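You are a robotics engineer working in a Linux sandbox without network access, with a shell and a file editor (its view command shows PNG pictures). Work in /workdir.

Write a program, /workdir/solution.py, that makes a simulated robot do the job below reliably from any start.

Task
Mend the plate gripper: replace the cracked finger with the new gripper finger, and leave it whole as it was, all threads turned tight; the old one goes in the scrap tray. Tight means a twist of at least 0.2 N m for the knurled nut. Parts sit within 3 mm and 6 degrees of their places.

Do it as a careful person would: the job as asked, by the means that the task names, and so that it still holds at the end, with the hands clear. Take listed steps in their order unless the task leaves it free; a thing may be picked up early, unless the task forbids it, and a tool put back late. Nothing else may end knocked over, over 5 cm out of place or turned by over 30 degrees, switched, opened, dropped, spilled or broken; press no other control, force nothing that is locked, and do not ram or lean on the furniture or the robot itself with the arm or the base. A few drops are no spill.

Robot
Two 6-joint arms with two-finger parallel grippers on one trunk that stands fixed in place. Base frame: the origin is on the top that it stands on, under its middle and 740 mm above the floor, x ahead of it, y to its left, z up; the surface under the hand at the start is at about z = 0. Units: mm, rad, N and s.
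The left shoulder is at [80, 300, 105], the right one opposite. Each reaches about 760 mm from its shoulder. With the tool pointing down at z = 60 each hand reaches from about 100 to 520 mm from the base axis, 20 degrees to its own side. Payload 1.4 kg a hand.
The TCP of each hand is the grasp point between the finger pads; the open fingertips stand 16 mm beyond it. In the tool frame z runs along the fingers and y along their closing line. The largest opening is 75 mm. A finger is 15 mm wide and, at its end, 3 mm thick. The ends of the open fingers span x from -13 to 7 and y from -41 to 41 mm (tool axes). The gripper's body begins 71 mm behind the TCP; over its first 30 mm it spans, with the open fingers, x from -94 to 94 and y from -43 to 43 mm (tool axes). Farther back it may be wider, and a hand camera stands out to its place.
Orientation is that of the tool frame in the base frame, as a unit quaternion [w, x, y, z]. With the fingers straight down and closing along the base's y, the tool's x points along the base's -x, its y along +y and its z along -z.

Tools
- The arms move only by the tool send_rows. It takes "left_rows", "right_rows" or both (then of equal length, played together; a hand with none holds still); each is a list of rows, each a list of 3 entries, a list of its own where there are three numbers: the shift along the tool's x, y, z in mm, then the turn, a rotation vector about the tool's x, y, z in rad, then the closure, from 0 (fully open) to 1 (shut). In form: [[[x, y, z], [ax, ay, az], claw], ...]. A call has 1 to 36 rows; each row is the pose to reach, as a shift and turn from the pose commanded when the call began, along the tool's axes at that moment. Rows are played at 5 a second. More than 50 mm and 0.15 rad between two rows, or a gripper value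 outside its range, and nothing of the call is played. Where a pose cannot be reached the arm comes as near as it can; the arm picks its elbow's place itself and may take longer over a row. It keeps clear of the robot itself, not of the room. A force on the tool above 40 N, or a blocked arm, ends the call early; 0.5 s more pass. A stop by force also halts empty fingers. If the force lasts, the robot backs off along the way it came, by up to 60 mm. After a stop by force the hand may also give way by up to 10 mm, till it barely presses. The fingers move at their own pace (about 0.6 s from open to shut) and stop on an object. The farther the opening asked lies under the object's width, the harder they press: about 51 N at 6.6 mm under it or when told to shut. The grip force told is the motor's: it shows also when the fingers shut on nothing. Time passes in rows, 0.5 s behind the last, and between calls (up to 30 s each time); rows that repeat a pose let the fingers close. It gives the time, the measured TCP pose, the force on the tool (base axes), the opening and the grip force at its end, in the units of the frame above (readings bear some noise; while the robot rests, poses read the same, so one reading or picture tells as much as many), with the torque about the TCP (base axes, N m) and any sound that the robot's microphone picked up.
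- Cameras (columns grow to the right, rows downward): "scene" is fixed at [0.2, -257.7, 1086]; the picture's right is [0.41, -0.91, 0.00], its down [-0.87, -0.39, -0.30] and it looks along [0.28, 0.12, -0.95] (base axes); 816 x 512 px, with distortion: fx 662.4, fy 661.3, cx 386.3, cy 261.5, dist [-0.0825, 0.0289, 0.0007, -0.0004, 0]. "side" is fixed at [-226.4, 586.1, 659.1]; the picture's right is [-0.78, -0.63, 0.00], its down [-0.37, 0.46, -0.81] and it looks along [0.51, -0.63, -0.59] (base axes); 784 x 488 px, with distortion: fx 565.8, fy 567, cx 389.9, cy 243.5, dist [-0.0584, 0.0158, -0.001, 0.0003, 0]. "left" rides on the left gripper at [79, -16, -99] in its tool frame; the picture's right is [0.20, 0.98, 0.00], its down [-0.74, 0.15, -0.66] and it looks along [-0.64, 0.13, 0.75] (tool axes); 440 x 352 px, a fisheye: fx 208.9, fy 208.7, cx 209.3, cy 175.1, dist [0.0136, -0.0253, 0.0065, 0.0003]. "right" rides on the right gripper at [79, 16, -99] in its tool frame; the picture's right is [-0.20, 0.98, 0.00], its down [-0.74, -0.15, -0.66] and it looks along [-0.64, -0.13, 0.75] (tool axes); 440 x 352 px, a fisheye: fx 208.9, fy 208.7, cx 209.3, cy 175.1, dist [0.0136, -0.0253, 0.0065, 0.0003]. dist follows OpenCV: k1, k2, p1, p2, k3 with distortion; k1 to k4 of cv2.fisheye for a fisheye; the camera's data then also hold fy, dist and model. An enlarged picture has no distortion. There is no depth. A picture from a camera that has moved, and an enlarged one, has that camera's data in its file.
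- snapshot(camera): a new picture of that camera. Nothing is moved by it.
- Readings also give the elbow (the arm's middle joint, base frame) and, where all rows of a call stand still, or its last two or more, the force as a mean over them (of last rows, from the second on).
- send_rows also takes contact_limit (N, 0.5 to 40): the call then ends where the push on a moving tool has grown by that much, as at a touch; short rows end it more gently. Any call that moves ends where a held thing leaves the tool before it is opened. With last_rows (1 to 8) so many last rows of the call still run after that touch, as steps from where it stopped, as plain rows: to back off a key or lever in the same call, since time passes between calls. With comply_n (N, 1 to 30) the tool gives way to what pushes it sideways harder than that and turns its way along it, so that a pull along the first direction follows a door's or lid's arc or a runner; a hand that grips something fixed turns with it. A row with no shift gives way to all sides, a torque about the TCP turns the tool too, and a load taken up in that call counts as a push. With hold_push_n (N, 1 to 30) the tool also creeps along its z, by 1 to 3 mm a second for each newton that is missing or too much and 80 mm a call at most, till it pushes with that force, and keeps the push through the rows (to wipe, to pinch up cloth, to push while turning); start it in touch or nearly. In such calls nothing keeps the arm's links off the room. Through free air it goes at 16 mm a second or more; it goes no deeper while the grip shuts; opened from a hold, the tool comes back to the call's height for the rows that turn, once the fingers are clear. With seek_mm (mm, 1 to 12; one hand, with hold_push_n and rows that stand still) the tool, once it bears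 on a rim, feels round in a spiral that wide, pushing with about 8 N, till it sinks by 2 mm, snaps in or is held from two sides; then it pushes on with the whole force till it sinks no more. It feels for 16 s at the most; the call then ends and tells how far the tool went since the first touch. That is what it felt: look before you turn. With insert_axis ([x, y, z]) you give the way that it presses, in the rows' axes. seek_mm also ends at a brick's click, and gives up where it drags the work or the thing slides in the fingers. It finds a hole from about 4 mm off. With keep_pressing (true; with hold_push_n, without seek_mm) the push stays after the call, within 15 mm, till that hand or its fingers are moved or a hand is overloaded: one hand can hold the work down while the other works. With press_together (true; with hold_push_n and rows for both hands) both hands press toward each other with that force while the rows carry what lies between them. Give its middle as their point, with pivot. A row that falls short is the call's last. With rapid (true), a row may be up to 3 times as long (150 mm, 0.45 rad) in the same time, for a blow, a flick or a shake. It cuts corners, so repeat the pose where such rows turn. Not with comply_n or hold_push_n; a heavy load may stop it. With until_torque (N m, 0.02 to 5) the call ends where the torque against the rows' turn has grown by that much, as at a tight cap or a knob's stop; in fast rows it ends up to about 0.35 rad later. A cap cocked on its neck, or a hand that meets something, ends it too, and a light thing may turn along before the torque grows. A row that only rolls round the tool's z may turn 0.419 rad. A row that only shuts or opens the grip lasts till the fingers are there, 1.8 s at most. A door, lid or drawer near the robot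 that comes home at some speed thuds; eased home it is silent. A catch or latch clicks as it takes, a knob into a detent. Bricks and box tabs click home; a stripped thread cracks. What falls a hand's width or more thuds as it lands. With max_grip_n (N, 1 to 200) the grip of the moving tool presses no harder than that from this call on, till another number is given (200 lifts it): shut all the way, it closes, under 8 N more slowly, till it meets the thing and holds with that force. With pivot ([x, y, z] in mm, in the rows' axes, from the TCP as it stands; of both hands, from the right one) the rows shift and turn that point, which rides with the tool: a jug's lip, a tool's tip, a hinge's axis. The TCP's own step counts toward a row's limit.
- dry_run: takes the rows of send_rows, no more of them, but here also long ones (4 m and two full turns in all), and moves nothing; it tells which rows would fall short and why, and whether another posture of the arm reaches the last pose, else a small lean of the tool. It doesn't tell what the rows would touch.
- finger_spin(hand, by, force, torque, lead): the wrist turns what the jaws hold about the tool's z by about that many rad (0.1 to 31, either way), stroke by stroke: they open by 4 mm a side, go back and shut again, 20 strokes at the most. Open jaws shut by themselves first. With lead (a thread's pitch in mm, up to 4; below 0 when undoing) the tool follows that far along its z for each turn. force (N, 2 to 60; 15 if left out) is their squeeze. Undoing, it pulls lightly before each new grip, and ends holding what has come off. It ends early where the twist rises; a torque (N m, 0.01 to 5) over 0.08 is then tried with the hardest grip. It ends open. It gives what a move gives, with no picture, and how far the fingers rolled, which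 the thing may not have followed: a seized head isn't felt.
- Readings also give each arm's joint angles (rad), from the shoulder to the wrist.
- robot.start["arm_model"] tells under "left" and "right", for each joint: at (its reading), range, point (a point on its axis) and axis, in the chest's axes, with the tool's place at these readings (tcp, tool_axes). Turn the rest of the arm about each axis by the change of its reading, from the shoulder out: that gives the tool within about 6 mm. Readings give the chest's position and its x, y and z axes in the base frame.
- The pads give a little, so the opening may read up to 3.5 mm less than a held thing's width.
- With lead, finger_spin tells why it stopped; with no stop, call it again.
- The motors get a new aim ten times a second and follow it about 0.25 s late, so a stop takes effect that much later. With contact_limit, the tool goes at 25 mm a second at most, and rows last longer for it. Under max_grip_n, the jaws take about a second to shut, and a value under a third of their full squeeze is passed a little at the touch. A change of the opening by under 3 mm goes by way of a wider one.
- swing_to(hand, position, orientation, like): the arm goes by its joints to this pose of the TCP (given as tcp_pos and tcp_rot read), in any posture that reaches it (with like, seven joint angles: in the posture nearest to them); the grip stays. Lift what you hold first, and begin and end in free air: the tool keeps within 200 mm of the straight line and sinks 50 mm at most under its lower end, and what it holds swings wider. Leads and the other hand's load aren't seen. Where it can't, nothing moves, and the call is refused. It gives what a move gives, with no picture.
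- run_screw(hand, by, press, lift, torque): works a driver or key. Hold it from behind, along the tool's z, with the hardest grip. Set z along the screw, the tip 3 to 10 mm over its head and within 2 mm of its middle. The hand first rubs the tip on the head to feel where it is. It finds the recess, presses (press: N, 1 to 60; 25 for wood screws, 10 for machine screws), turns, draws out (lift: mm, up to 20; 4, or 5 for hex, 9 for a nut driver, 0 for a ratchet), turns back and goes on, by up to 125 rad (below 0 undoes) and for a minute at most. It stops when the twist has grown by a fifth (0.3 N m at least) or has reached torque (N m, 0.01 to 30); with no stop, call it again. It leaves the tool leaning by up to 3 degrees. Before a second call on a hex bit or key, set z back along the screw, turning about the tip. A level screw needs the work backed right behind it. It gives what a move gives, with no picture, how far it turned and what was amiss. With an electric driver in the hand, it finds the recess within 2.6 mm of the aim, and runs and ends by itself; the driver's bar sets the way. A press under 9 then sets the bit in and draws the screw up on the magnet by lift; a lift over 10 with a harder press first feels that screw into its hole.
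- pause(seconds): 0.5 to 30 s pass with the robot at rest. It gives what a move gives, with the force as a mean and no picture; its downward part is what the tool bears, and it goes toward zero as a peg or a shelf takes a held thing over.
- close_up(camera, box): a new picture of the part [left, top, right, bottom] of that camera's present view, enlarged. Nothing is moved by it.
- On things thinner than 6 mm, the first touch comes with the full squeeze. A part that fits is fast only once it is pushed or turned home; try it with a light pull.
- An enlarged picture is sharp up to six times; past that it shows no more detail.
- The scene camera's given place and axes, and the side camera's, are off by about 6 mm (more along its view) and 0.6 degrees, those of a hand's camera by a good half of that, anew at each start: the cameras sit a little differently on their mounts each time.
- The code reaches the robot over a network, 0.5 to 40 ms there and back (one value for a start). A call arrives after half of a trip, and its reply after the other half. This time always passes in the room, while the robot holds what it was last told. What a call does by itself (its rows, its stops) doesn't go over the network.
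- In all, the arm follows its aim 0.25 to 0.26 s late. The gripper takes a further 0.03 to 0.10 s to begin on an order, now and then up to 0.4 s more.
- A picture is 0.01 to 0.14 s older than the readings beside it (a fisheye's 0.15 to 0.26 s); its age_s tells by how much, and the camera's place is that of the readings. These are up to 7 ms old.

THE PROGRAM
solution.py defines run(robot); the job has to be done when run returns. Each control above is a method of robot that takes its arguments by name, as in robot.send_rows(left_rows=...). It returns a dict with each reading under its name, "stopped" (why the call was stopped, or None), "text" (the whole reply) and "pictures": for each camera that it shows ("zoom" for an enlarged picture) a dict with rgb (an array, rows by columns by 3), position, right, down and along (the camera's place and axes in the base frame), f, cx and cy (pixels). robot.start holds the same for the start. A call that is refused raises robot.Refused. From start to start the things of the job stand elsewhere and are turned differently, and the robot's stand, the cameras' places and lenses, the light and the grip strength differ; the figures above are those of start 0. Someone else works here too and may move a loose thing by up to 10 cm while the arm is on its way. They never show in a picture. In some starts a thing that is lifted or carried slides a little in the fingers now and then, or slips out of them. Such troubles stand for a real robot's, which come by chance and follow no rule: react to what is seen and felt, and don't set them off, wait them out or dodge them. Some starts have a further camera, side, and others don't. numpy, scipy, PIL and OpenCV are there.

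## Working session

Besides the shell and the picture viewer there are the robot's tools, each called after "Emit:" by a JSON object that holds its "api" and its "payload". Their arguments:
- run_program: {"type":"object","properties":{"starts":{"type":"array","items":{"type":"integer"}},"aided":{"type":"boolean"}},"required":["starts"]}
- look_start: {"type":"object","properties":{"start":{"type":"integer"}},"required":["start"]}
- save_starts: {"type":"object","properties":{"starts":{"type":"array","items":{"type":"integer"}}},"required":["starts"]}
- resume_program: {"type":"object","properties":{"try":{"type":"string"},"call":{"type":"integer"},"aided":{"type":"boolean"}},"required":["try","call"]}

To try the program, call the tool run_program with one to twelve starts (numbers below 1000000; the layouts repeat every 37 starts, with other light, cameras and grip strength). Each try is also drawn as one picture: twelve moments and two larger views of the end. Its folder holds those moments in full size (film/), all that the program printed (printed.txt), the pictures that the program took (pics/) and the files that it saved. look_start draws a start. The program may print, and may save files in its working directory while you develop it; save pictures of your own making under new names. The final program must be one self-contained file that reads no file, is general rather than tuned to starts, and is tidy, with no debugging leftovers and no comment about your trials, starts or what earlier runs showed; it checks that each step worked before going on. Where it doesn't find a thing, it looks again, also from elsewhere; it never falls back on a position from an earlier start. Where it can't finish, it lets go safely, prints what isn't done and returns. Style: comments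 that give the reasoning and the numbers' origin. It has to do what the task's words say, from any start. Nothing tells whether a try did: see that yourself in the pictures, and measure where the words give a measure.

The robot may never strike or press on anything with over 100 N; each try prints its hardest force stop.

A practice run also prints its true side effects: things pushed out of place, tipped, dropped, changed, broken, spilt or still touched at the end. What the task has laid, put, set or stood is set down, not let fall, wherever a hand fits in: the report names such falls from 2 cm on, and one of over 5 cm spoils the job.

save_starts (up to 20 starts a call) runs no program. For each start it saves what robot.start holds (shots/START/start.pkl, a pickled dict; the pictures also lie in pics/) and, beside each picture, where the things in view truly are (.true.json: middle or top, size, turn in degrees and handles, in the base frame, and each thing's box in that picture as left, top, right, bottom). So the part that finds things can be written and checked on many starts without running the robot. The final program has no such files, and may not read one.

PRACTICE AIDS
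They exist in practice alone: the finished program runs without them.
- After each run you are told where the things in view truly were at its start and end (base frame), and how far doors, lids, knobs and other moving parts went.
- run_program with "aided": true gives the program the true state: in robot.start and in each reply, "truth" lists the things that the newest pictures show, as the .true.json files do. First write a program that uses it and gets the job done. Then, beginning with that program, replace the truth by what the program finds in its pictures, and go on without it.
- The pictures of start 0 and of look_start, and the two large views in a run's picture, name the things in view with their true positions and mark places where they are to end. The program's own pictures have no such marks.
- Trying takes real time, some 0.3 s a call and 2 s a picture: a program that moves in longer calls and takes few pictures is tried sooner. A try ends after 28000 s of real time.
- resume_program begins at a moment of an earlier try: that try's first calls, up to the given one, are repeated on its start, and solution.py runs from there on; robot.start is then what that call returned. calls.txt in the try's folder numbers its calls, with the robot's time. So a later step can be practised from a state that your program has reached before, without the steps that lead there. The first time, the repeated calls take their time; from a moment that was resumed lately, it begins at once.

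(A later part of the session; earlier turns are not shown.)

View /workdir/w/m0.png

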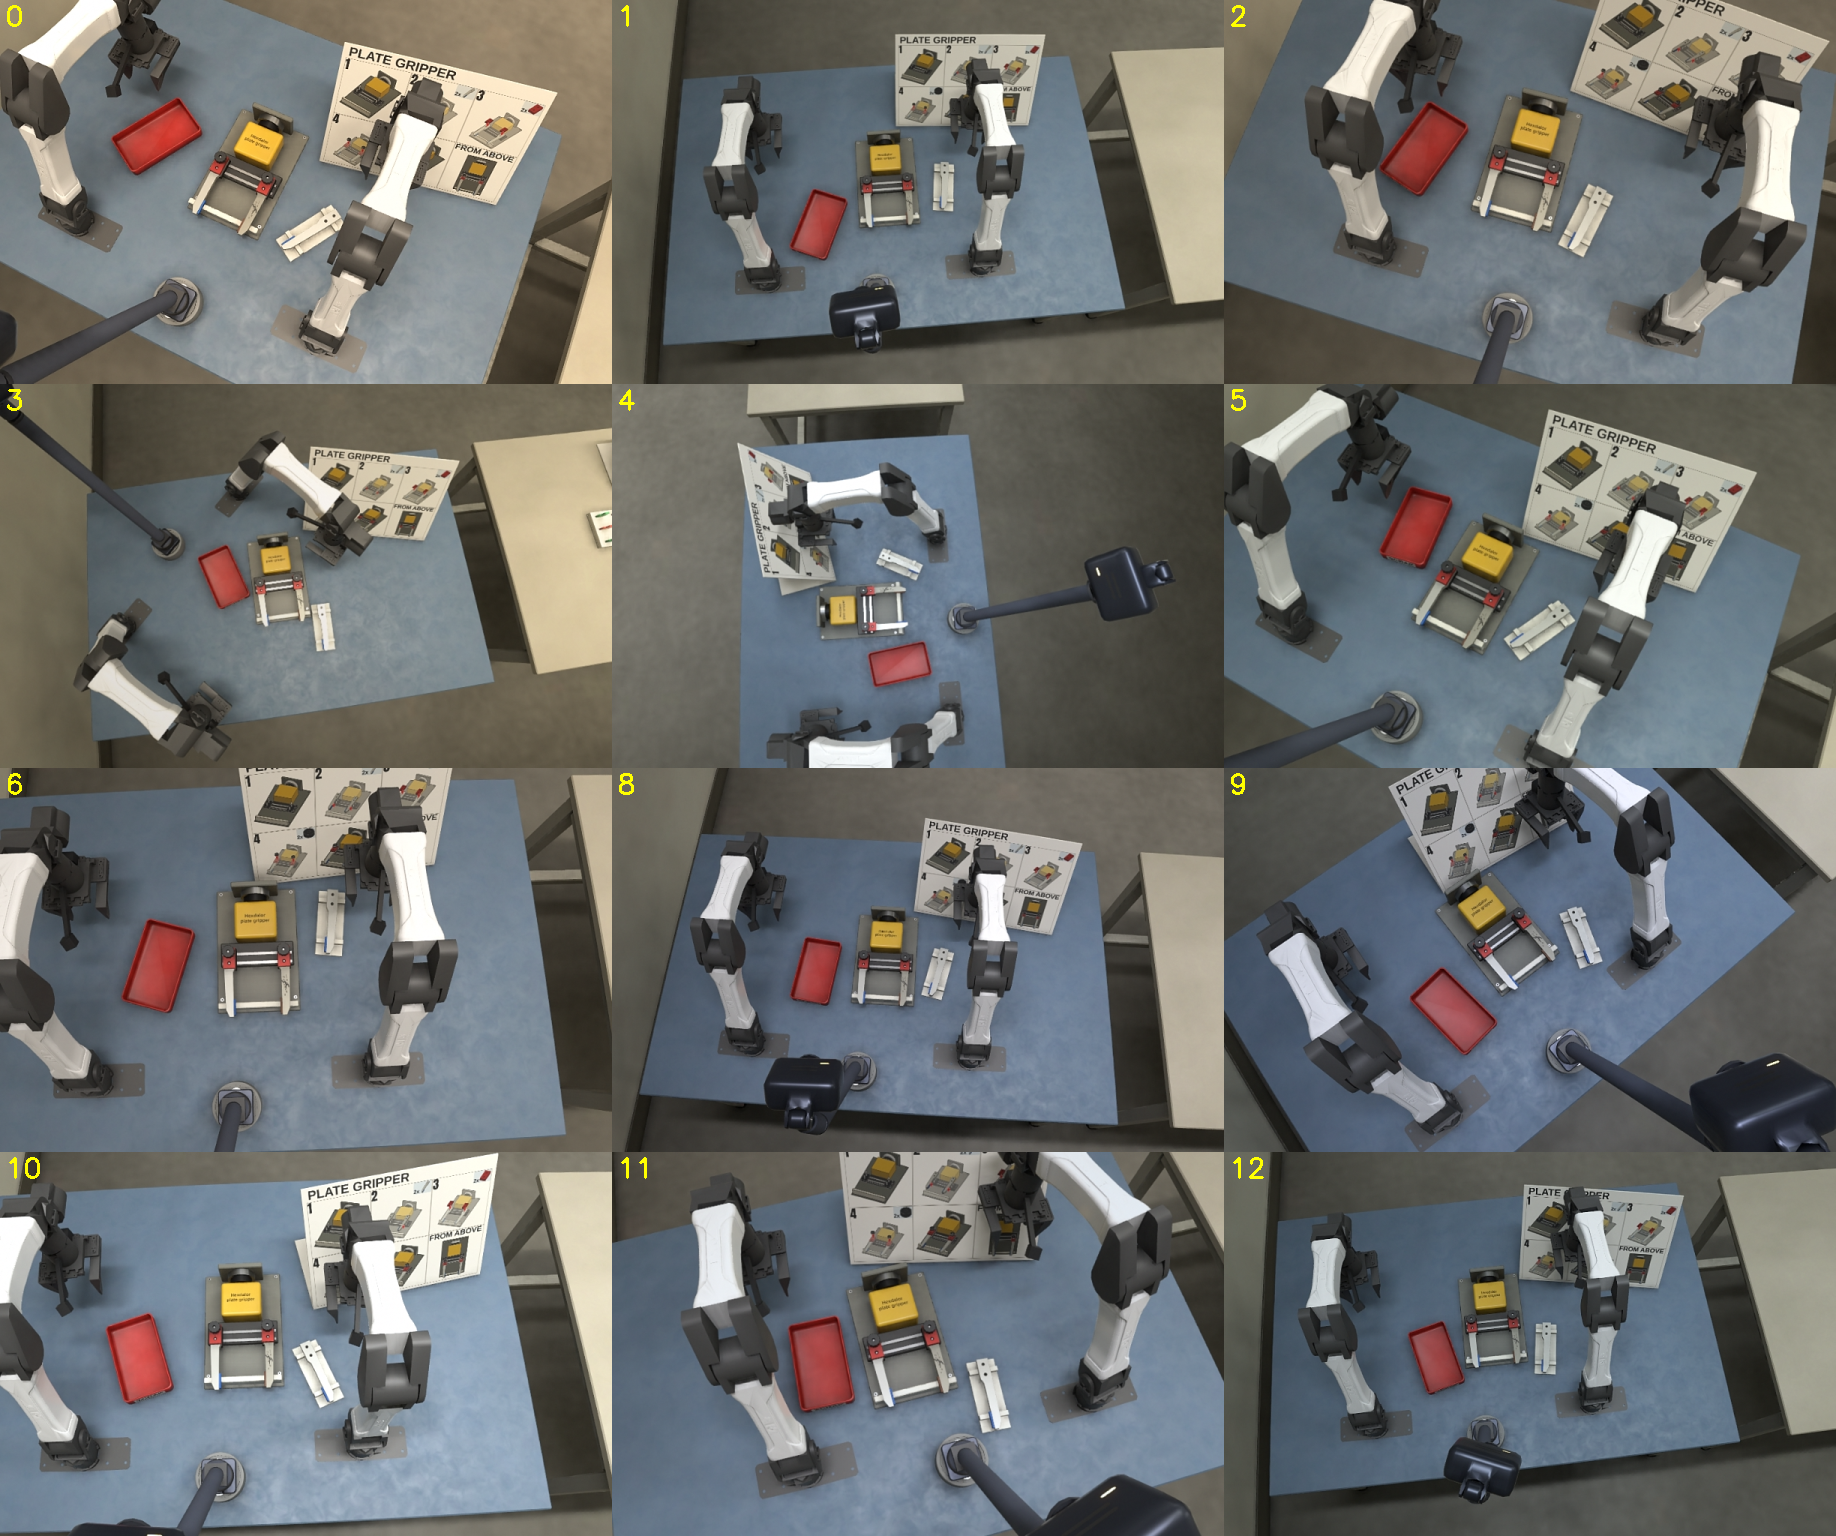

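```bash
cd /workdir; cat > solution.py <<'E'
import numpy as np
from PIL import Image
def run(robot):
    def cu(cam, box, name):
        r = robot.close_up(camera=cam, box=box)
        p = r['pictures']['zoom']
        print(name, {k:(v if k!='rgb' else v.shape) for k,v in p.items()})
        print(r['text'])
        Image.fromarray(p['rgb']).save(name+'.png')
    cu('scene',[240,130,470,350],'a_all')
    cu('scene',[300,215,385,325],'a_crack')
    cu('scene',[360,260,470,355],'a_spare')
    cu('side',[310,210,480,340],'a_side')
    cu('side',[360,220,450,290],'a_side2')
    cu('side',[410,200,490,280],'a_side3')
    rows=[[[i*20,-i*15,-i*5],[0,0,0],0] for i in range(1,11)]
    r=robot.send_rows(right_rows=rows)
    print(r['text']); print(r.keys(), r['pictures'].keys())
    cu('scene',[420,50,750,280],'a_leaf')
    cu('scene',[520,80,750,200],'a_leaf2')
    cu('scene',[430,140,660,280],'a_leaf3')
E
```

```text
(no output)
```

Emit:
{"api": "run_program", "payload": {"starts": [0], "aided": true}}

```text
start 0: the program ran to its end; ended at 5 s after 10 calls; force stops 0; side effects: none; picture: runs/003_start0/film.png
truly, at the start (base frame, mm): gripper finger middle [257.0, 58.0, 42.0], turned 90.0 degrees; finger clamp middle [307.0, 58.0, 52.0], turned -90.0 degrees; gripper finger middle [261.0, -190.0, 23.0], turned -122.0 degrees; finger clamp middle [307.0, -58.0, 52.0], turned -90.0 degrees; knurled nut middle [318.0, 58.0, 65.0], turned -90.0 degrees; knurled nut middle [318.0, -58.0, 65.0], turned -90.0 degrees; cracked finger middle [257.0, -58.0, 42.0], turned -90.0 degrees; scrap top [319.0, 237.0, 4.0], turned -120.0 degrees; scrap tray middle [319.0, 237.0, 15.0], turned -120.0 degrees; leaflet middle [559.0, -326.0, 133.0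], turned -80.0 degrees; spares rest middle [262.0, -191.0, 9.0], turned -122.0 degrees
truly, at the end (base frame, mm): gripper finger middle [257.0, 58.0, 42.0], turned 90.0 degrees; finger clamp middle [307.0, 58.0, 52.0], turned -90.0 degrees; gripper finger middle [261.0, -190.0, 23.0], turned -122.0 degrees; finger clamp middle [307.0, -58.0, 52.0], turned -90.0 degrees; knurled nut middle [318.0, 58.0, 65.0], turned -90.0 degrees; knurled nut middle [318.0, -58.0, 65.0], turned -90.0 degrees; cracked finger middle [257.0, -58.0, 42.0], turned -90.0 degrees; scrap top [319.0, 237.0, 4.0], turned -120.0 degrees; scrap tray middle [319.0, 237.0, 15.0], turned -120.0 degrees; spares rest middle [262.0, -191.0, 9.0], turned -122.0 degrees; leaflet middle [559.0, -326.0, 133.0], turned -80.0 degrees
sition': array([-226.4,  586.1,  659.1]), 'right': array([-0.7791, -0.6269,  0.    ]), 'down': array([-0.3707,  0.4607, -0.8064]), 'along': array([ 0.5056, -0.6283, -0.5913]), 'f': 3455.9, 'cx': 24.2, 'cy': 265.3, 'age_s': 0.052, 'rgb': (488, 784, 3)}
6.11 times; it has an f, cx and cy of its own
clock: 4.1
left_tcp_pos: [398.2, 292.9, 113.8]
left_tcp_rot: [-0.004, -0.002, 1.0, -0.007]
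left_contact_force: [0.5, 0.1, 0.1]
left_torque: [0.0, -0.03, 0.04]
left_gripper_width: 75.1
left_grip_force: 0.1
left_joint angles: [0.012, 0.438, 0.0, 1.335, 1.377, 1.557, 0.016]
left_elbow: [189.6, 298.5, 343.9]
right_tcp_pos: [206.2, -444.6, 172.8]
right_tcp_rot: [0.001, 0.019, 1.0, 0.003]
right_contact_force: [4.9, -2.7, 3.1]
right_torque: [-0.01, -0.12, -0.08]
right_gripper_width: 74.9
right_grip_force: 0.1
right_joint angles: [-0.66, -0.105, 0.0, 1.733, 1.515, 1.566, -0.621]
right_elbow: [56.1, -293.0, 368.7]
right joints allow a turn about the tool's z of: [1.745, -0.175]
chest position: [0.1, -0.0, 104.8]
chest axes: [[1.0, 0.0, 0.0], [0.0, 1.0, 0.0], [0.0, 0.0, 1.0]]
dict_keys(['stopped', 'text', 'clock', 'left_tcp_pos', 'left_tcp_rot', 'left_contact_force', 'left_torque', 'left_gripper_width', 'left_grip_force', 'left_joint angles', 'left_elbow', 'right_tcp_pos', 'right_tcp_rot', 'right_contact_force', 'right_torque', 'right_gripper_width', 'right_grip_force', 'right_joint angles', 'right_elbow', "right joints allow a turn about the tool's z of", 'chest position', 'chest axes', 'truth', 'pictures']) dict_keys([])
a_leaf {'position': array([ 2.000e-01, -2.577e+02,  1.086e+03]), 'right': array([ 0.4121, -0.9111,  0.    ]), 'down': array([-0.8684, -0.3927, -0.3027]), 'along': array([ 0.2758,  0.1247, -0.9531]), 'f': 1421.0, 'cx': -30.9, 'cy': 469.4, 'age_s': 0.07, 'rgb': (510, 816, 3)}
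2.15 times; it has an f, cx and cy of its own
a_leaf2 {'position': array([ 2.000e-01, -2.577e+02,  1.086e+03]), 'right': array([ 0.4121, -0.9111,  0.    ]), 'down': array([-0.8684, -0.3927, -0.3027]), 'along': array([ 0.2758,  0.1247, -0.9531]), 'f': 2247.7, 'cx': -455.7, 'cy': 678.0, 'age_s': 0.054, 'rgb': (510, 816, 3)}
3.39 times; it has an f, cx and cy of its own
a_leaf3 {'position': array([ 2.000e-01, -2.577e+02,  1.086e+03]), 'right': array([ 0.4121, -0.9111,  0.    ]), 'down': array([-0.8684, -0.3927, -0.3027]), 'along': array([ 0.2758,  0.1247, -0.9531]), 'f': 2303.4, 'cx': -152.1, 'cy': 437.8, 'age_s': 0.074, 'rgb': (510, 816, 3)}
3.48 times; it has an f, cx and cy of its own
```

```bash
cd /workdir; ls -R runs/003_start0; cat runs/003_start0/calls.txt
```

```text
runs/003_start0:
a_all.png
a_crack.png
a_leaf.png
a_leaf2.png
a_leaf3.png
a_side.png
a_side2.png
a_side3.png
a_spare.png
calls.txt
film
film.png
pics
printed.txt
solution.py

runs/003_start0/film:
00_0s.png
01_0s.png
02_0s.png
03_0s.png
04_0s.png
05_0s.png
06_5s.png
07_5s.png
08_5s.png
09_5s.png
10_5s.png
11_5s.png

runs/003_start0/pics:
000_left.json
000_left.png
000_right.json
000_right.png
000_scene.json
000_scene.png
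000_side.json
000_side.png
001_zoom.json
001_zoom.png
002_zoom.json
002_zoom.png
003_zoom.json
003_zoom.png
004_zoom.json
004_zoom.png
005_zoom.json
005_zoom.png
006_zoom.json
006_zoom.png
008_zoom.json
008_zoom.png
009_zoom.json
009_zoom.png
010_zoom.json
010_zoom.png
1 0.1 s close_up
2 0.3 s close_up
3 0.6 s close_up
4 0.9 s close_up
5 1.1 s close_up
6 1.3 s close_up
7 4.1 s send_rows
8 4.1 s close_up
9 4.4 s close_up
10 4.6 s close_up
```

View /workdir/runs/003_start0/a_all.png

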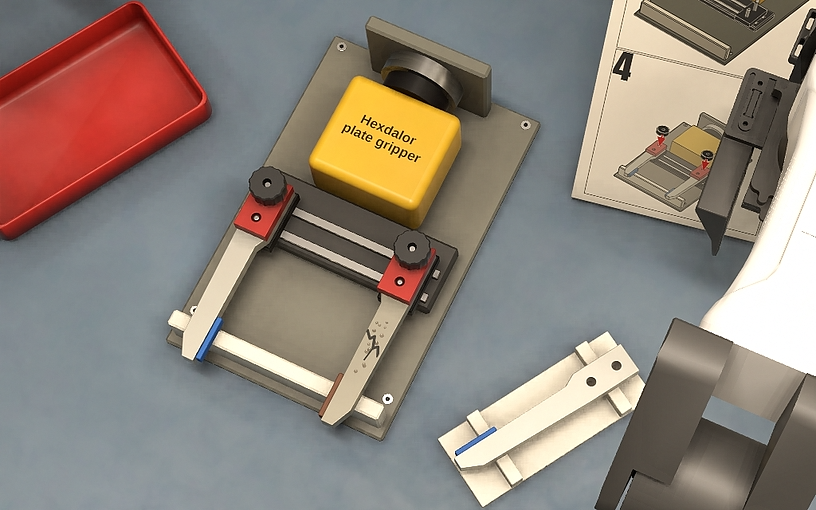

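View /workdir/runs/003_start0/a_crack.png

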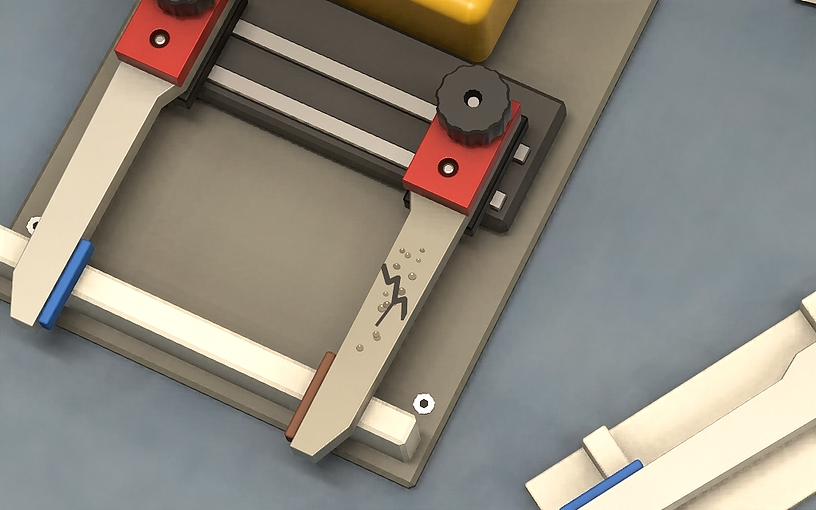

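View /workdir/runs/003_start0/a_spare.png

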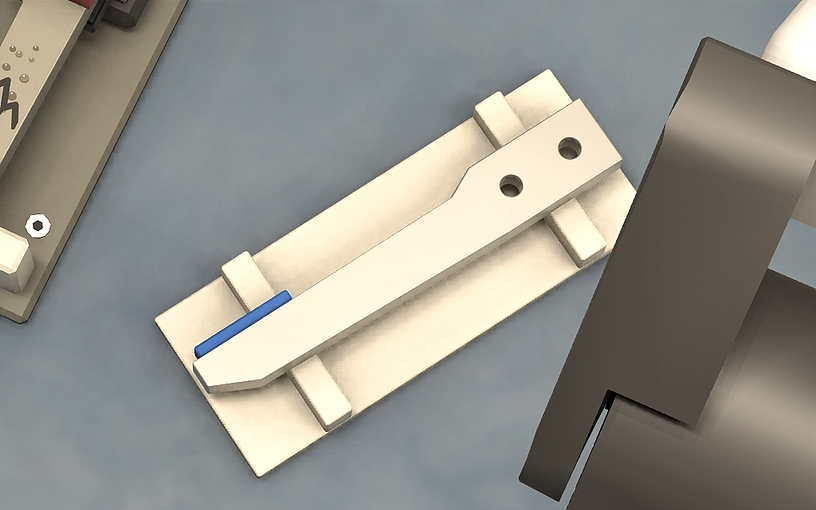

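View /workdir/runs/003_start0/a_side.png

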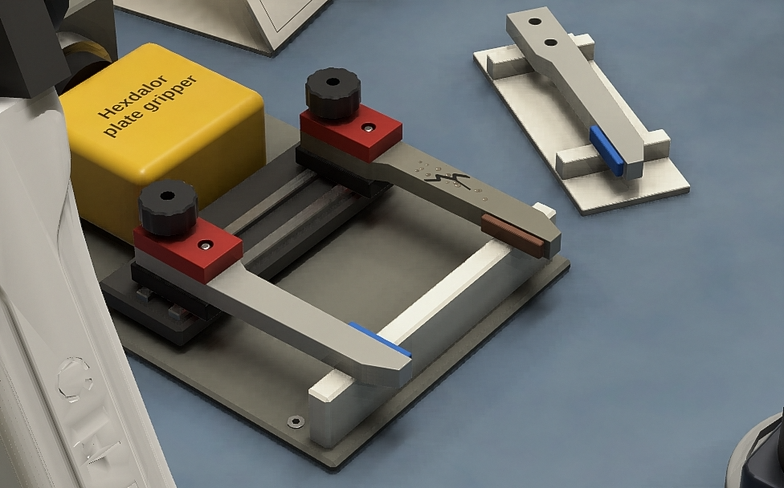

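View /workdir/runs/003_start0/a_side2.png

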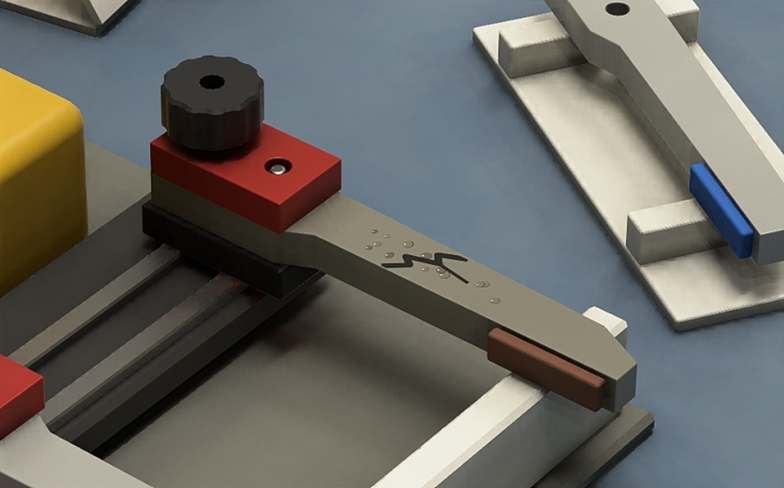

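View /workdir/runs/003_start0/a_leaf.png

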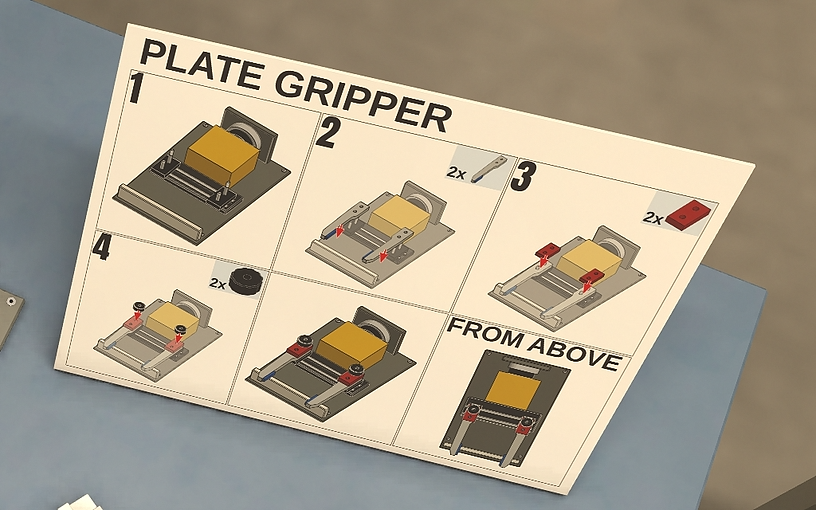

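View /workdir/runs/003_start0/a_leaf2.png

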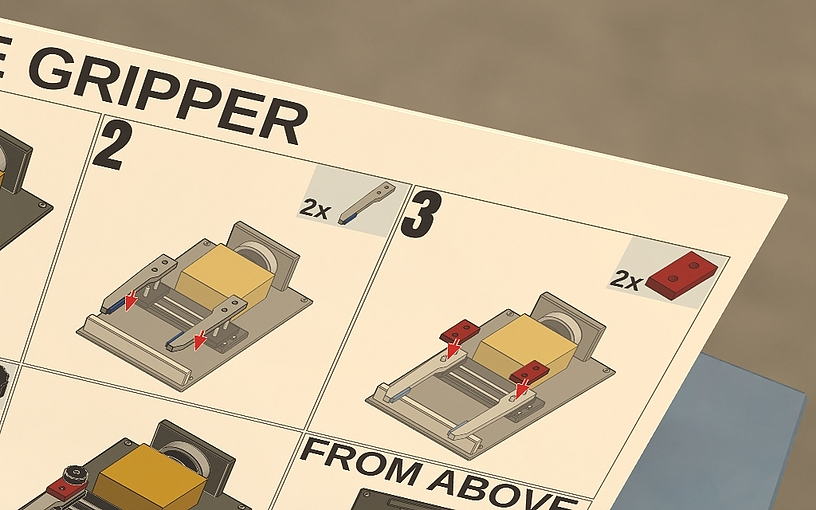

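```bash
cd /workdir
cat > solution.py <<'E'
import numpy as np, pickle
from scipy.spatial.transform import Rotation as Rot
def q2R(q): return Rot.from_quat([q[1],q[2],q[3],q[0]]).as_matrix()
def R2q(R):
    q=Rot.from_matrix(R).as_quat(); return [q[3],q[0],q[1],q[2]]
DOWN=np.diag([-1.,1,-1])
def down(yaw,pitch=0): return Rot.from_euler('z',yaw,degrees=True).as_matrix()@DOWN@Rot.from_euler('y',pitch,degrees=True).as_matrix()
def run(robot):
    log=[]
    cmd={}
    def show(tag,r,h):
        print(tag, r['clock'], r[h+'_tcp_pos'], np.round(Rot.from_matrix(q2R(r[h+'_tcp_rot'])@cmd[h][1].T).as_rotvec(degrees=True),1), r[h+'_contact_force'], r[h+'_joint angles'], r['stopped'])
    def move(h,p,R,claw=0,**k):
        p0,R0=cmd[h]
        d=R0.T@(np.array(p)-p0); w=Rot.from_matrix(R0.T@R).as_rotvec()
        n=int(max(1,np.ceil(np.linalg.norm(d)/25),np.ceil(np.linalg.norm(w)/0.1)))
        rows=[[list(d*i/n),list(w*i/n),claw] for i in range(1,n+1)]
        rows+=[rows[-1]]*2
        r=robot.send_rows(**{h+'_rows':rows},**k)
        cmd[h]=(np.array(p,float),R)
        show(f'move {p}',r,h)
        return r
    def snap(h,tag,box=None):
        r=robot.snapshot(camera=h) if box is None else robot.close_up(camera=h,box=box)
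        log.append((tag,r))
    r=robot.dry_run(right_rows=[[[0,0,0],[0,0,0],0],[[-400,0,0],[0,0,0],0]]); print(r['text'])
    cmd['right']=(np.array([318.,-58,160]),down(0))
    robot.send_rows(right_rows=[[[10,0,-20],[0,0,0],0],[[20,0,-40],[0,0,0],0]])
    r=robot.swing_to(hand='right',position=[318,-58,160],orientation=R2q(down(0))); print(r['text'])
    snap('right','a')
    move('right',[318,-58,110],down(0)); snap('right','b'); snap('right','bz',[130,20,310,164])
    for dx in [1,2,3,4,6,8,6,4,2,0,-2,0]:
        move('right',[318+dx,-58,110],down(0))
    for dx in [1,2,3,4,6,8,6,4,2,0,-2,0]:
        move('right',[318,-58+dx,110],down(0))
    for dx in [1,2,3,4,6,8,6,4,2,0,-2,0]:
        move('right',[318,-58,110+dx],down(0))
    snap('right','b2')
    move('right',[270,-58,100],down(0),0.75); snap('right','c')
    move('right',[270,-58,100],down(0),1); snap('right','c2')
    move('right',[260,-20,150],down(0),0); snap('right','d')
    move('right',[300,-58,110],down(60),0); snap('right','e')
    move('right',[300,-58,110],down(120),0); snap('right','f')
    move('right',[260,-190,80],down(-32),0); snap('right','g')
    pickle.dump(log,open('log.pkl','wb'))
E
```

```text
(no output)
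```

Emit:
{"api": "run_program", "payload": {"starts": [0], "aided": true}}

```text
start 0: the program crashed; ended at 1 s after 3 calls; force stops 0; side effects: none; picture: runs/004_start0/film.png
truly, at the start (base frame, mm): gripper finger middle [257.0, 58.0, 42.0], turned 90.0 degrees; finger clamp middle [307.0, 58.0, 52.0], turned -90.0 degrees; gripper finger middle [261.0, -190.0, 23.0], turned -122.0 degrees; finger clamp middle [307.0, -58.0, 52.0], turned -90.0 degrees; knurled nut middle [318.0, 58.0, 65.0], turned -90.0 degrees; knurled nut middle [318.0, -58.0, 65.0], turned -90.0 degrees; cracked finger middle [257.0, -58.0, 42.0], turned -90.0 degrees; scrap top [319.0, 237.0, 4.0], turned -120.0 degrees; scrap tray middle [319.0, 237.0, 15.0], turned -120.0 degrees; leaflet middle [559.0, -326.0, 133.0], turned -80.0 degrees; spares rest middle [262.0, -191.0, 9.0], turned -122.0 degrees
truly, at the end (base frame, mm): gripper finger middle [257.0, 58.0, 42.0], turned 90.0 degrees; finger clamp middle [307.0, 58.0, 52.0], turned -90.0 degrees; gripper finger middle [261.0, -190.0, 23.0], turned -122.0 degrees; finger clamp middle [307.0, -58.0, 52.0], turned -90.0 degrees; knurled nut middle [318.0, 58.0, 65.0], turned -90.0 degrees; knurled nut middle [318.0, -58.0, 65.0], turned -90.0 degrees; cracked finger middle [257.0, -58.0, 42.0], turned -90.0 degrees; scrap top [319.0, 237.0, 4.0], turned -120.0 degrees; scrap tray middle [319.0, 237.0, 15.0], turned -120.0 degrees; leaflet middle [559.0, -326.0, 133.0], turned -80.0 degrees; spares rest middle [262.0, -191.0, 9.0], turned -122.0 degrees
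right hand would fall short: row 2 (row 2: joint 4 at its end (1 is at the shoulder); short by 353.0 mm and 0.0 rad; no clear posture reaches the last pose from here)
Traceback (most recent call last):
  File "solution.py", line 29, in run
    r=robot.swing_to(hand='right',position=[318,-58,160],orientation=R2q(down(0))); print(r['text'])
Refused: it found no way there; nothing moved
```

```bash
cd /workdir; cat > w/kin.py <<'E'
import numpy as np, pickle
from scipy.spatial.transform import Rotation as Rot
from scipy.optimize import least_squares
def q2R(q): return Rot.from_quat([q[1],q[2],q[3],q[0]]).as_matrix()
DOWN=np.diag([-1.,1,-1])
def down(yaw,pitch=0): return Rot.from_euler('z',yaw,degrees=True).as_matrix()@DOWN@Rot.from_euler('y',pitch,degrees=True).as_matrix()
class Kin:
    def __init__(s,start,h):
        m=start['arm_model'][h]; c=np.array(start['chest position'])
        s.j=[0,1,3,4,5,6]
        s.at=np.array(m['at'])[s.j]; s.rng=np.array(m['range'])[s.j]
        s.pt=np.array(m['point'])[s.j]+c; s.ax=np.array(m['axis'])[s.j]; s.ax/=np.linalg.norm(s.ax,axis=1)[:,None]
        s.tcp=np.array(m['tcp'])+c; s.R=np.array(m['tool_axes']).T
        u,_,v=np.linalg.svd(s.R); s.R=u@v
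    def fk(s,q):
        p=s.tcp.copy(); R=s.R.copy()
        for i in range(5,-1,-1):
            Q=Rot.from_rotvec(s.ax[i]*(q[i]-s.at[i])).as_matrix()
            p=s.pt[i]+Q@(p-s.pt[i]); R=Q@R
        return p,R
    def ik(s,p,R,q0=None):
        def f(q):
            a,B=s.fk(q); return np.r_[a-p,200*Rot.from_matrix(B@R.T).as_rotvec()]
        r=least_squares(f,s.at if q0 is None else q0,bounds=(s.rng[:,0],s.rng[:,1]))
        return r.x,np.linalg.norm(r.fun)
if __name__=='__main__':
    st=pickle.load(open('shots/0/start.pkl','rb'))
    k=Kin(st,'right')
    print(k.fk(np.array([-0.66, -0.105, 1.733, 1.515, 1.566, -0.621])))
    for pitch in [0,10,20,30,-10,-20]:
        print('pitch',pitch, down(0,pitch)[:,2])
        for z in range(220,-1,-20):
            print(z,''.join('#' if k.ik(np.array([60+r,-300,z]),down(0,pitch))[1]<0.5 else '.' for r in range(60,640,20)))
E
python3 w/kin.py
```

```text
(array([ 206.25781481, -444.7402513 ,  172.9040956 ]), array([[-0.99924174,  0.03889387,  0.00179152],
       [ 0.0389018 ,  0.99923233,  0.00462645],
       [-0.0016102 ,  0.00469263, -0.99998769]]))
pitch 0 [ 0.  0. -1.]
220 .............................
200 .............................
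180 ........##...................
160 ....##########...............
140 ..##############.............
120 #################............
100 ##################...........
80 ###################..........
60 ####################.........
40 ####################.........
20 #####################........
0 #####################........
pitch 10 [-0.17364818  0.         -0.98480775]
220 .............................
200 .............................
180 .............................
160 .............................
140 ....######...................
120 .############................
100 ##############...............
80 ################.............
60 #################............
40 ##################...........
20 ##################...........
0 ###################..........
pitch 20 [-0.34202014  0.         -0.93969262]
220 .............................
200 .............................
180 .............................
160 .............................
140 .............................
120 ...####......................
100 ##########...................
80 ############.................
60 #############................
40 ##############...............
20 ###############..............
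0 ################.............
pitch 30 [-0.5        0.        -0.8660254]
220 .............................
200 .............................
180 .............................
160 .............................
140 .............................
120 .............................
100 #####........................
80 ########.....................
60 ##########...................
40 ###########..................
20 ############.................
0 #############................
pitch -10 [ 0.17364818  0.         -0.98480775]
220 .............................
200 .....##########..............
180 ...##############............
160 ..################...........
140 .###################.........
120 ####################.........
100 #####################........
80 ######################.......
60 ######################.......
40 #######################......
20 #######################......
0 #######################......
pitch -20 [ 0.34202014  0.         -0.93969262]
220 ....##############...........
200 ...#################.........
180 ..###################........
160 .#####################.......
140 ######################.......
120 #######################......
100 ########################.....
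80 ########################.....
60 ########################.....
40 #########################....
20 #########################....
0 #########################....
```

```bash
cd /workdir; sed -i 's/\[318.,-58,160\]/[318.,-58,135]/; s/position=\[318,-58,160\]/position=[318,-58,135]/; s/\[260,-20,150\]/[260,-40,130]/' solution.py
```

```text
(no output)
```

Emit:
{"api": "run_program", "payload": {"starts": [0]}}

```text
start 0: the program ran to its end; ended at 60 s after 56 calls; force stops 0; side effects: none; picture: runs/005_start0/film.png
truly, at the start (base frame, mm): gripper finger middle [257.0, 58.0, 42.0], turned 90.0 degrees; finger clamp middle [307.0, 58.0, 52.0], turned -90.0 degrees; gripper finger middle [261.0, -190.0, 23.0], turned -122.0 degrees; finger clamp middle [307.0, -58.0, 52.0], turned -90.0 degrees; knurled nut middle [318.0, 58.0, 65.0], turned -90.0 degrees; knurled nut middle [318.0, -58.0, 65.0], turned -90.0 degrees; cracked finger middle [257.0, -58.0, 42.0], turned -90.0 degrees; scrap top [319.0, 237.0, 4.0], turned -120.0 degrees; scrap tray middle [319.0, 237.0, 15.0], turned -120.0 degrees; leaflet middle [559.0, -326.0, 133.0], turned -80.0 degrees; spares rest middle [262.0, -191.0, 9.0], turned -122.0 degrees
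truly, at the end (base frame, mm): gripper finger middle [257.0, 58.0, 42.0], turned 90.0 degrees; finger clamp middle [307.0, 58.0, 52.0], turned -90.0 degrees; gripper finger middle [261.0, -190.0, 23.0], turned -122.0 degrees; finger clamp middle [307.0, -58.0, 52.0], turned -90.0 degrees; knurled nut middle [318.0, 58.0, 65.0], turned -90.0 degrees; knurled nut middle [318.0, -58.0, 65.0], turned -90.0 degrees; cracked finger middle [257.0, -58.0, 42.0], turned -90.0 degrees; scrap top [319.0, 237.0, 4.0], turned -120.0 degrees; spares rest middle [262.0, -191.0, 9.0], turned -122.0 degrees; scrap tray middle [319.0, 237.0, 15.0], turned -120.0 degrees; leaflet middle [559.0, -326.0, 133.0], turned -80.0 degrees
30.2 [315.4, -56.5, 111.2] [0.2 0.7 0. ] [1.1, 1.6, 0.7] [0.677, 0.454, 0.0, 1.323, 1.372, 1.559, 0.675] None
move [318, -58, 111] 31.3 [315.3, -56.4, 111.3] [0.2 0.7 0.1] [-0.1, 0.6, 0.2] [0.677, 0.454, 0.0, 1.323, 1.372, 1.559, 0.675] None
move [318, -58, 112] 32.4 [315.5, -56.7, 111.3] [0.2 0.7 0. ] [0.0, 0.4, 0.2] [0.677, 0.454, 0.0, 1.323, 1.372, 1.559, 0.675] None
move [318, -58, 113] 33.5 [315.4, -56.6, 111.4] [0.2 0.7 0. ] [-0.5, -1.1, -1.8] [0.677, 0.454, 0.0, 1.323, 1.372, 1.559, 0.675] None
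move [318, -58, 114] 34.6 [315.4, -56.5, 111.5] [0.2 0.7 0.1] [-2.7, -1.4, -2.5] [0.677, 0.454, 0.0, 1.323, 1.374, 1.559, 0.675] None
move [318, -58, 116] 35.8 [315.3, -56.5, 111.6] [0.2 0.7 0.1] [-1.3, -1.0, -1.5] [0.677, 0.452, 0.0, 1.323, 1.374, 1.559, 0.675] None
move [318, -58, 118] 36.9 [315.2, -57.0, 112.2] [0.2 0.9 0.1] [-4.4, -2.7, -3.1] [0.677, 0.454, 0.0, 1.319, 1.379, 1.559, 0.675] None
move [318, -58, 116] 38.0 [315.4, -56.9, 112.3] [0.2 0.8 0.1] [-1.8, -1.7, -1.9] [0.677, 0.452, 0.0, 1.319, 1.377, 1.559, 0.675] None
move [318, -58, 114] 39.1 [315.7, -57.1, 112.3] [0.2 0.8 0. ] [-2.3, -1.5, -1.0] [0.675, 0.454, 0.0, 1.319, 1.377, 1.559, 0.675] None
move [318, -58, 112] 40.2 [315.6, -57.0, 112.3] [0.3 0.8 0. ] [1.3, 1.8, 0.7] [0.677, 0.452, 0.0, 1.321, 1.375, 1.559, 0.675] None
move [318, -58, 110] 41.4 [315.5, -56.9, 112.2] [0.3 0.8 0. ] [3.1, 1.8, 1.8] [0.677, 0.452, 0.0, 1.321, 1.375, 1.559, 0.675] None
move [318, -58, 108] 42.5 [316.3, -56.7, 110.9] [0.5 0.6 0. ] [4.0, 2.8, 2.7] [0.675, 0.452, 0.0, 1.325, 1.367, 1.559, 0.675] None
move [318, -58, 110] 43.6 [316.1, -56.6, 110.8] [0.5 0.6 0. ] [2.2, 1.6, 2.0] [0.677, 0.452, 0.0, 1.325, 1.367, 1.559, 0.675] None
move [270, -58, 100] 44.9 [272.0, -59.2, 96.7] [-0.5  1.4  0.5] [6.0, 4.9, 1.4] [0.75, 0.33, 0.0, 1.555, 1.278, 1.559, 0.744] None
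move [270, -58, 100] 46.3 [271.9, -59.5, 95.2] [-0.3  1.5  0.3] [7.2, 4.4, 1.9] [0.749, 0.33, 0.0, 1.562, 1.272, 1.559, 0.744] None
move [260, -40, 130] 47.6 [260.9, -42.6, 123.8] [0.2 0.8 0.5] [-3.2, -4.5, -4.6] [0.805, 0.328, 0.0, 1.449, 1.372, 1.559, 0.799] None
move [300, -58, 110] 50.8 [295.6, -63.4, 113.2] [-0.   0.9 -1.3] [-4.7, -5.4, -1.7] [0.81, 0.419, 0.0, 1.365, 1.368, 1.559, -0.215] None
move [300, -58, 110] 53.9 [301.2, -59.2, 105.4] [-0.8  1.4 -1.4] [5.8, 6.2, 2.2] [0.899, 0.347, 0.0, 1.494, 1.326, 1.56, -1.171] None
move [260, -190, 80] 60.2 [259.0, -188.6, 80.9] [0.1 1.1 1.3] [4.7, 1.8, 2.4] [0.354, -0.04, 0.0, 2.044, 1.155, 1.564, 0.892] None
```

```bash
cd /workdir; cut -c1-130 runs/005_start0/printed.txt | head -52; ls runs/005_start0/pics | grep png; cat > w/mont.py <<'E'
import sys, cv2, numpy as np
def mont(files,out,cols=3,scale=1.0):
    ims=[cv2.imread(f) if isinstance(f,str) else f for f in files]
    ims=[cv2.resize(i,None,fx=scale,fy=scale,interpolation=cv2.INTER_CUBIC if scale>1 else cv2.INTER_AREA) for i in ims]
    H=max(i.shape[0] for i in ims); W=max(i.shape[1] for i in ims)
    rows=(len(ims)+cols-1)//cols
    M=np.zeros((rows*H,cols*W,3),np.uint8)
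    for k,i in enumerate(ims):
        M[k//cols*H:k//cols*H+i.shape[0],k%cols*W:k%cols*W+i.shape[1]]=i
        if isinstance(files[k],str): cv2.putText(M,files[k].split('/')[-1][:-4],(k%cols*W+4,k//cols*H+16),0,0.5,(0,255,255),1)
    cv2.imwrite(out,M)
if __name__=='__main__':
    mont(sys.argv[4:],sys.argv[1],int(sys.argv[2]),float(sys.argv[3]))
E
python3 w/mont.py w/o.png 3 1.3 $(ls runs/005_start0/pics/*.png | grep -v 000_ | sed 4d)
```

```text
right hand would fall short: row 2 (row 2: joint 4 at its end (1 is at the shoulder); short by 353.0 mm and 0.0 rad; no clear post
clock: 2.1
left_tcp_pos: [398.1, 293.0, 113.8]
left_tcp_rot: [-0.004, -0.003, 1.0, -0.007]
left_contact_force: [0.6, 0.2, 0.2]
left_torque: [-0.04, 0.0, 0.0]
left_gripper_width: 75.1
left_grip_force: 0.1
left_joint angles: [0.012, 0.438, 0.0, 1.335, 1.377, 1.557, 0.016]
left_elbow: [189.6, 298.5, 343.9]
right_tcp_pos: [310.1, -61.2, 136.0]
right_tcp_rot: [-0.01, -0.03, 1.0, 0.001]
right_contact_force: [-7.6, -5.4, -4.3]
right_torque: [0.03, 0.09, 0.08]
right_gripper_width: 74.9
right_grip_force: 0.0
right_joint angles: [0.681, 0.445, 0.0, 1.239, 1.473, 1.557, 0.621]
right_elbow: [162.1, -215.8, 341.2]
chest position: [0.1, -0.0, 104.8]
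chest axes: [[1.0, 0.0, 0.0], [0.0, 1.0, 0.0], [0.0, 0.0, 1.0]]
move [318, -58, 110] 3.3 [315.1, -55.6, 117.7] [0.9 0.1 1.1] [1.3, 1.8, 3.2] [0.682, 0.443, 0.0, 1.312, 1.379, 1.557, 0.661] None
move [319, -58, 110] 4.4 [315.3, -55.6, 117.5] [0.9 0.1 1.1] [-1.0, 0.4, 2.2] [0.681, 0.443, 0.0, 1.312, 1.379, 1.557, 0.661] None
move [320, -58, 110] 5.5 [315.3, -55.6, 117.4] [0.9 0.1 1.1] [-1.0, 1.1, 2.2] [0.681, 0.443, 0.0, 1.312, 1.379, 1.557, 0.661] None
move [321, -58, 110] 6.7 [316.2, -56.3, 117.1] [0.9 0.1 0.9] [-1.6, 0.3, 1.7] [0.677, 0.443, 0.0, 1.312, 1.379, 1.557, 0.661] None
move [322, -58, 110] 7.8 [316.4, -56.5, 117.0] [0.8 0.1 0.8] [-4.1, -2.0, 0.4] [0.677, 0.445, 0.0, 1.311, 1.379, 1.557, 0.661] Non
move [324, -58, 110] 8.9 [317.2, -57.1, 115.6] [0.7 0.5 0.7] [-5.4, -3.2, -1.5] [0.674, 0.45, 0.0, 1.311, 1.379, 1.559, 0.661] Non
move [326, -58, 110] 10.0 [317.9, -57.6, 114.2] [0.5 0.5 0.6] [-7.0, -3.9, -2.8] [0.672, 0.454, 0.0, 1.309, 1.379, 1.559, 0.661] N
move [324, -58, 110] 11.2 [317.9, -57.7, 114.2] [0.5 0.5 0.6] [-3.7, -1.3, -0.9] [0.672, 0.454, 0.0, 1.311, 1.379, 1.559, 0.661] N
move [322, -58, 110] 12.3 [317.8, -57.6, 114.2] [0.5 0.5 0.6] [-0.5, -0.5, -0.5] [0.672, 0.454, 0.0, 1.311, 1.379, 1.559, 0.661] N
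move [320, -58, 110] 13.4 [317.7, -57.6, 114.2] [0.5 0.5 0.6] [2.5, 1.5, 2.2] [0.672, 0.454, 0.0, 1.311, 1.379, 1.559, 0.661] None
move [318, -58, 110] 14.5 [316.8, -57.1, 113.0] [0.5 0.6 0.7] [4.4, 2.4, 3.1] [0.675, 0.452, 0.0, 1.318, 1.375, 1.559, 0.663] None
move [316, -58, 110] 15.6 [314.9, -57.8, 111.2] [0.3 0.9 0.6] [4.6, 4.0, 2.2] [0.675, 0.452, 0.0, 1.326, 1.372, 1.559, 0.665] None
move [318, -58, 110] 16.8 [315.0, -57.9, 111.1] [0.3 0.9 0.6] [3.0, 2.1, 1.8] [0.675, 0.452, 0.0, 1.326, 1.372, 1.559, 0.665] None
move [318, -57, 110] 17.9 [314.8, -57.6, 111.1] [0.2 0.9 0.6] [0.0, -0.2, 1.0] [0.677, 0.452, 0.0, 1.326, 1.372, 1.559, 0.667] Non
move [318, -56, 110] 19.0 [314.7, -57.5, 111.1] [0.2 0.9 0.6] [0.7, 0.5, 0.1] [0.677, 0.452, 0.0, 1.326, 1.372, 1.559, 0.667] None
move [318, -55, 110] 20.1 [314.7, -57.1, 110.9] [0.2 0.9 0.5] [-1.6, -1.9, -0.7] [0.677, 0.452, 0.0, 1.326, 1.372, 1.559, 0.668] N
move [318, -54, 110] 21.2 [314.7, -57.0, 110.9] [0.2 0.9 0.5] [-1.5, -1.5, -1.6] [0.677, 0.452, 0.0, 1.326, 1.372, 1.559, 0.67] No
move [318, -52, 110] 22.4 [314.6, -56.4, 111.0] [0.2 0.9 0.2] [-4.1, -4.5, -3.6] [0.679, 0.454, 0.0, 1.326, 1.372, 1.559, 0.674] N
move [318, -50, 110] 23.5 [314.2, -55.0, 111.4] [0.3 0.8 0.2] [-6.2, -6.8, -4.2] [0.682, 0.454, 0.0, 1.323, 1.372, 1.559, 0.677] N
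move [318, -52, 110] 24.6 [314.3, -55.0, 111.4] [0.3 0.8 0.2] [-4.1, -4.2, -1.4] [0.682, 0.454, 0.0, 1.323, 1.372, 1.559, 0.677] N
move [318, -54, 110] 25.7 [314.4, -55.1, 111.5] [0.3 0.7 0.2] [-1.6, -2.4, -1.0] [0.682, 0.454, 0.0, 1.323, 1.372, 1.559, 0.677] N
move [318, -56, 110] 26.8 [315.0, -55.8, 111.3] [0.3 0.7 0.2] [-0.1, 0.0, 0.7] [0.679, 0.454, 0.0, 1.323, 1.372, 1.559, 0.677] Non
move [318, -58, 110] 27.9 [315.4, -56.3, 111.3] [0.2 0.7 0.1] [3.0, 2.3, 1.4] [0.677, 0.452, 0.0, 1.323, 1.372, 1.559, 0.677] None
move [318, -60, 110] 29.1 [315.6, -56.7, 111.3] [0.2 0.7 0. ] [3.2, 4.4, 2.8] [0.677, 0.452, 0.0, 1.325, 1.372, 1.559, 0.675] None
move [318, -58, 110] 30.2 [315.4, -56.5, 111.2] [0.2 0.7 0. ] [1.1, 1.6, 0.7] [0.677, 0.454, 0.0, 1.323, 1.372, 1.559, 0.675] None
move [318, -58, 111] 31.3 [315.3, -56.4, 111.3] [0.2 0.7 0.1] [-0.1, 0.6, 0.2] [0.677, 0.454, 0.0, 1.323, 1.372, 1.559, 0.675] Non
move [318, -58, 112] 32.4 [315.5, -56.7, 111.3] [0.2 0.7 0. ] [0.0, 0.4, 0.2] [0.677, 0.454, 0.0, 1.323, 1.372, 1.559, 0.675] None
move [318, -58, 113] 33.5 [315.4, -56.6, 111.4] [0.2 0.7 0. ] [-0.5, -1.1, -1.8] [0.677, 0.454, 0.0, 1.323, 1.372, 1.559, 0.675] N
move [318, -58, 114] 34.6 [315.4, -56.5, 111.5] [0.2 0.7 0.1] [-2.7, -1.4, -2.5] [0.677, 0.454, 0.0, 1.323, 1.374, 1.559, 0.675] N
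move [318, -58, 116] 35.8 [315.3, -56.5, 111.6] [0.2 0.7 0.1] [-1.3, -1.0, -1.5] [0.677, 0.452, 0.0, 1.323, 1.374, 1.559, 0.675] N
move [318, -58, 118] 36.9 [315.2, -57.0, 112.2] [0.2 0.9 0.1] [-4.4, -2.7, -3.1] [0.677, 0.454, 0.0, 1.319, 1.379, 1.559, 0.675] N
move [318, -58, 116] 38.0 [315.4, -56.9, 112.3] [0.2 0.8 0.1] [-1.8, -1.7, -1.9] [0.677, 0.452, 0.0, 1.319, 1.377, 1.559, 0.675] N
000_left.png
000_right.png
000_scene.png
000_side.png
004_right.png
006_right.png
007_zoom.png
051_right.png
054_right.png
056_right.png
058_right.png
061_right.png
063_right.png
066_right.png
```

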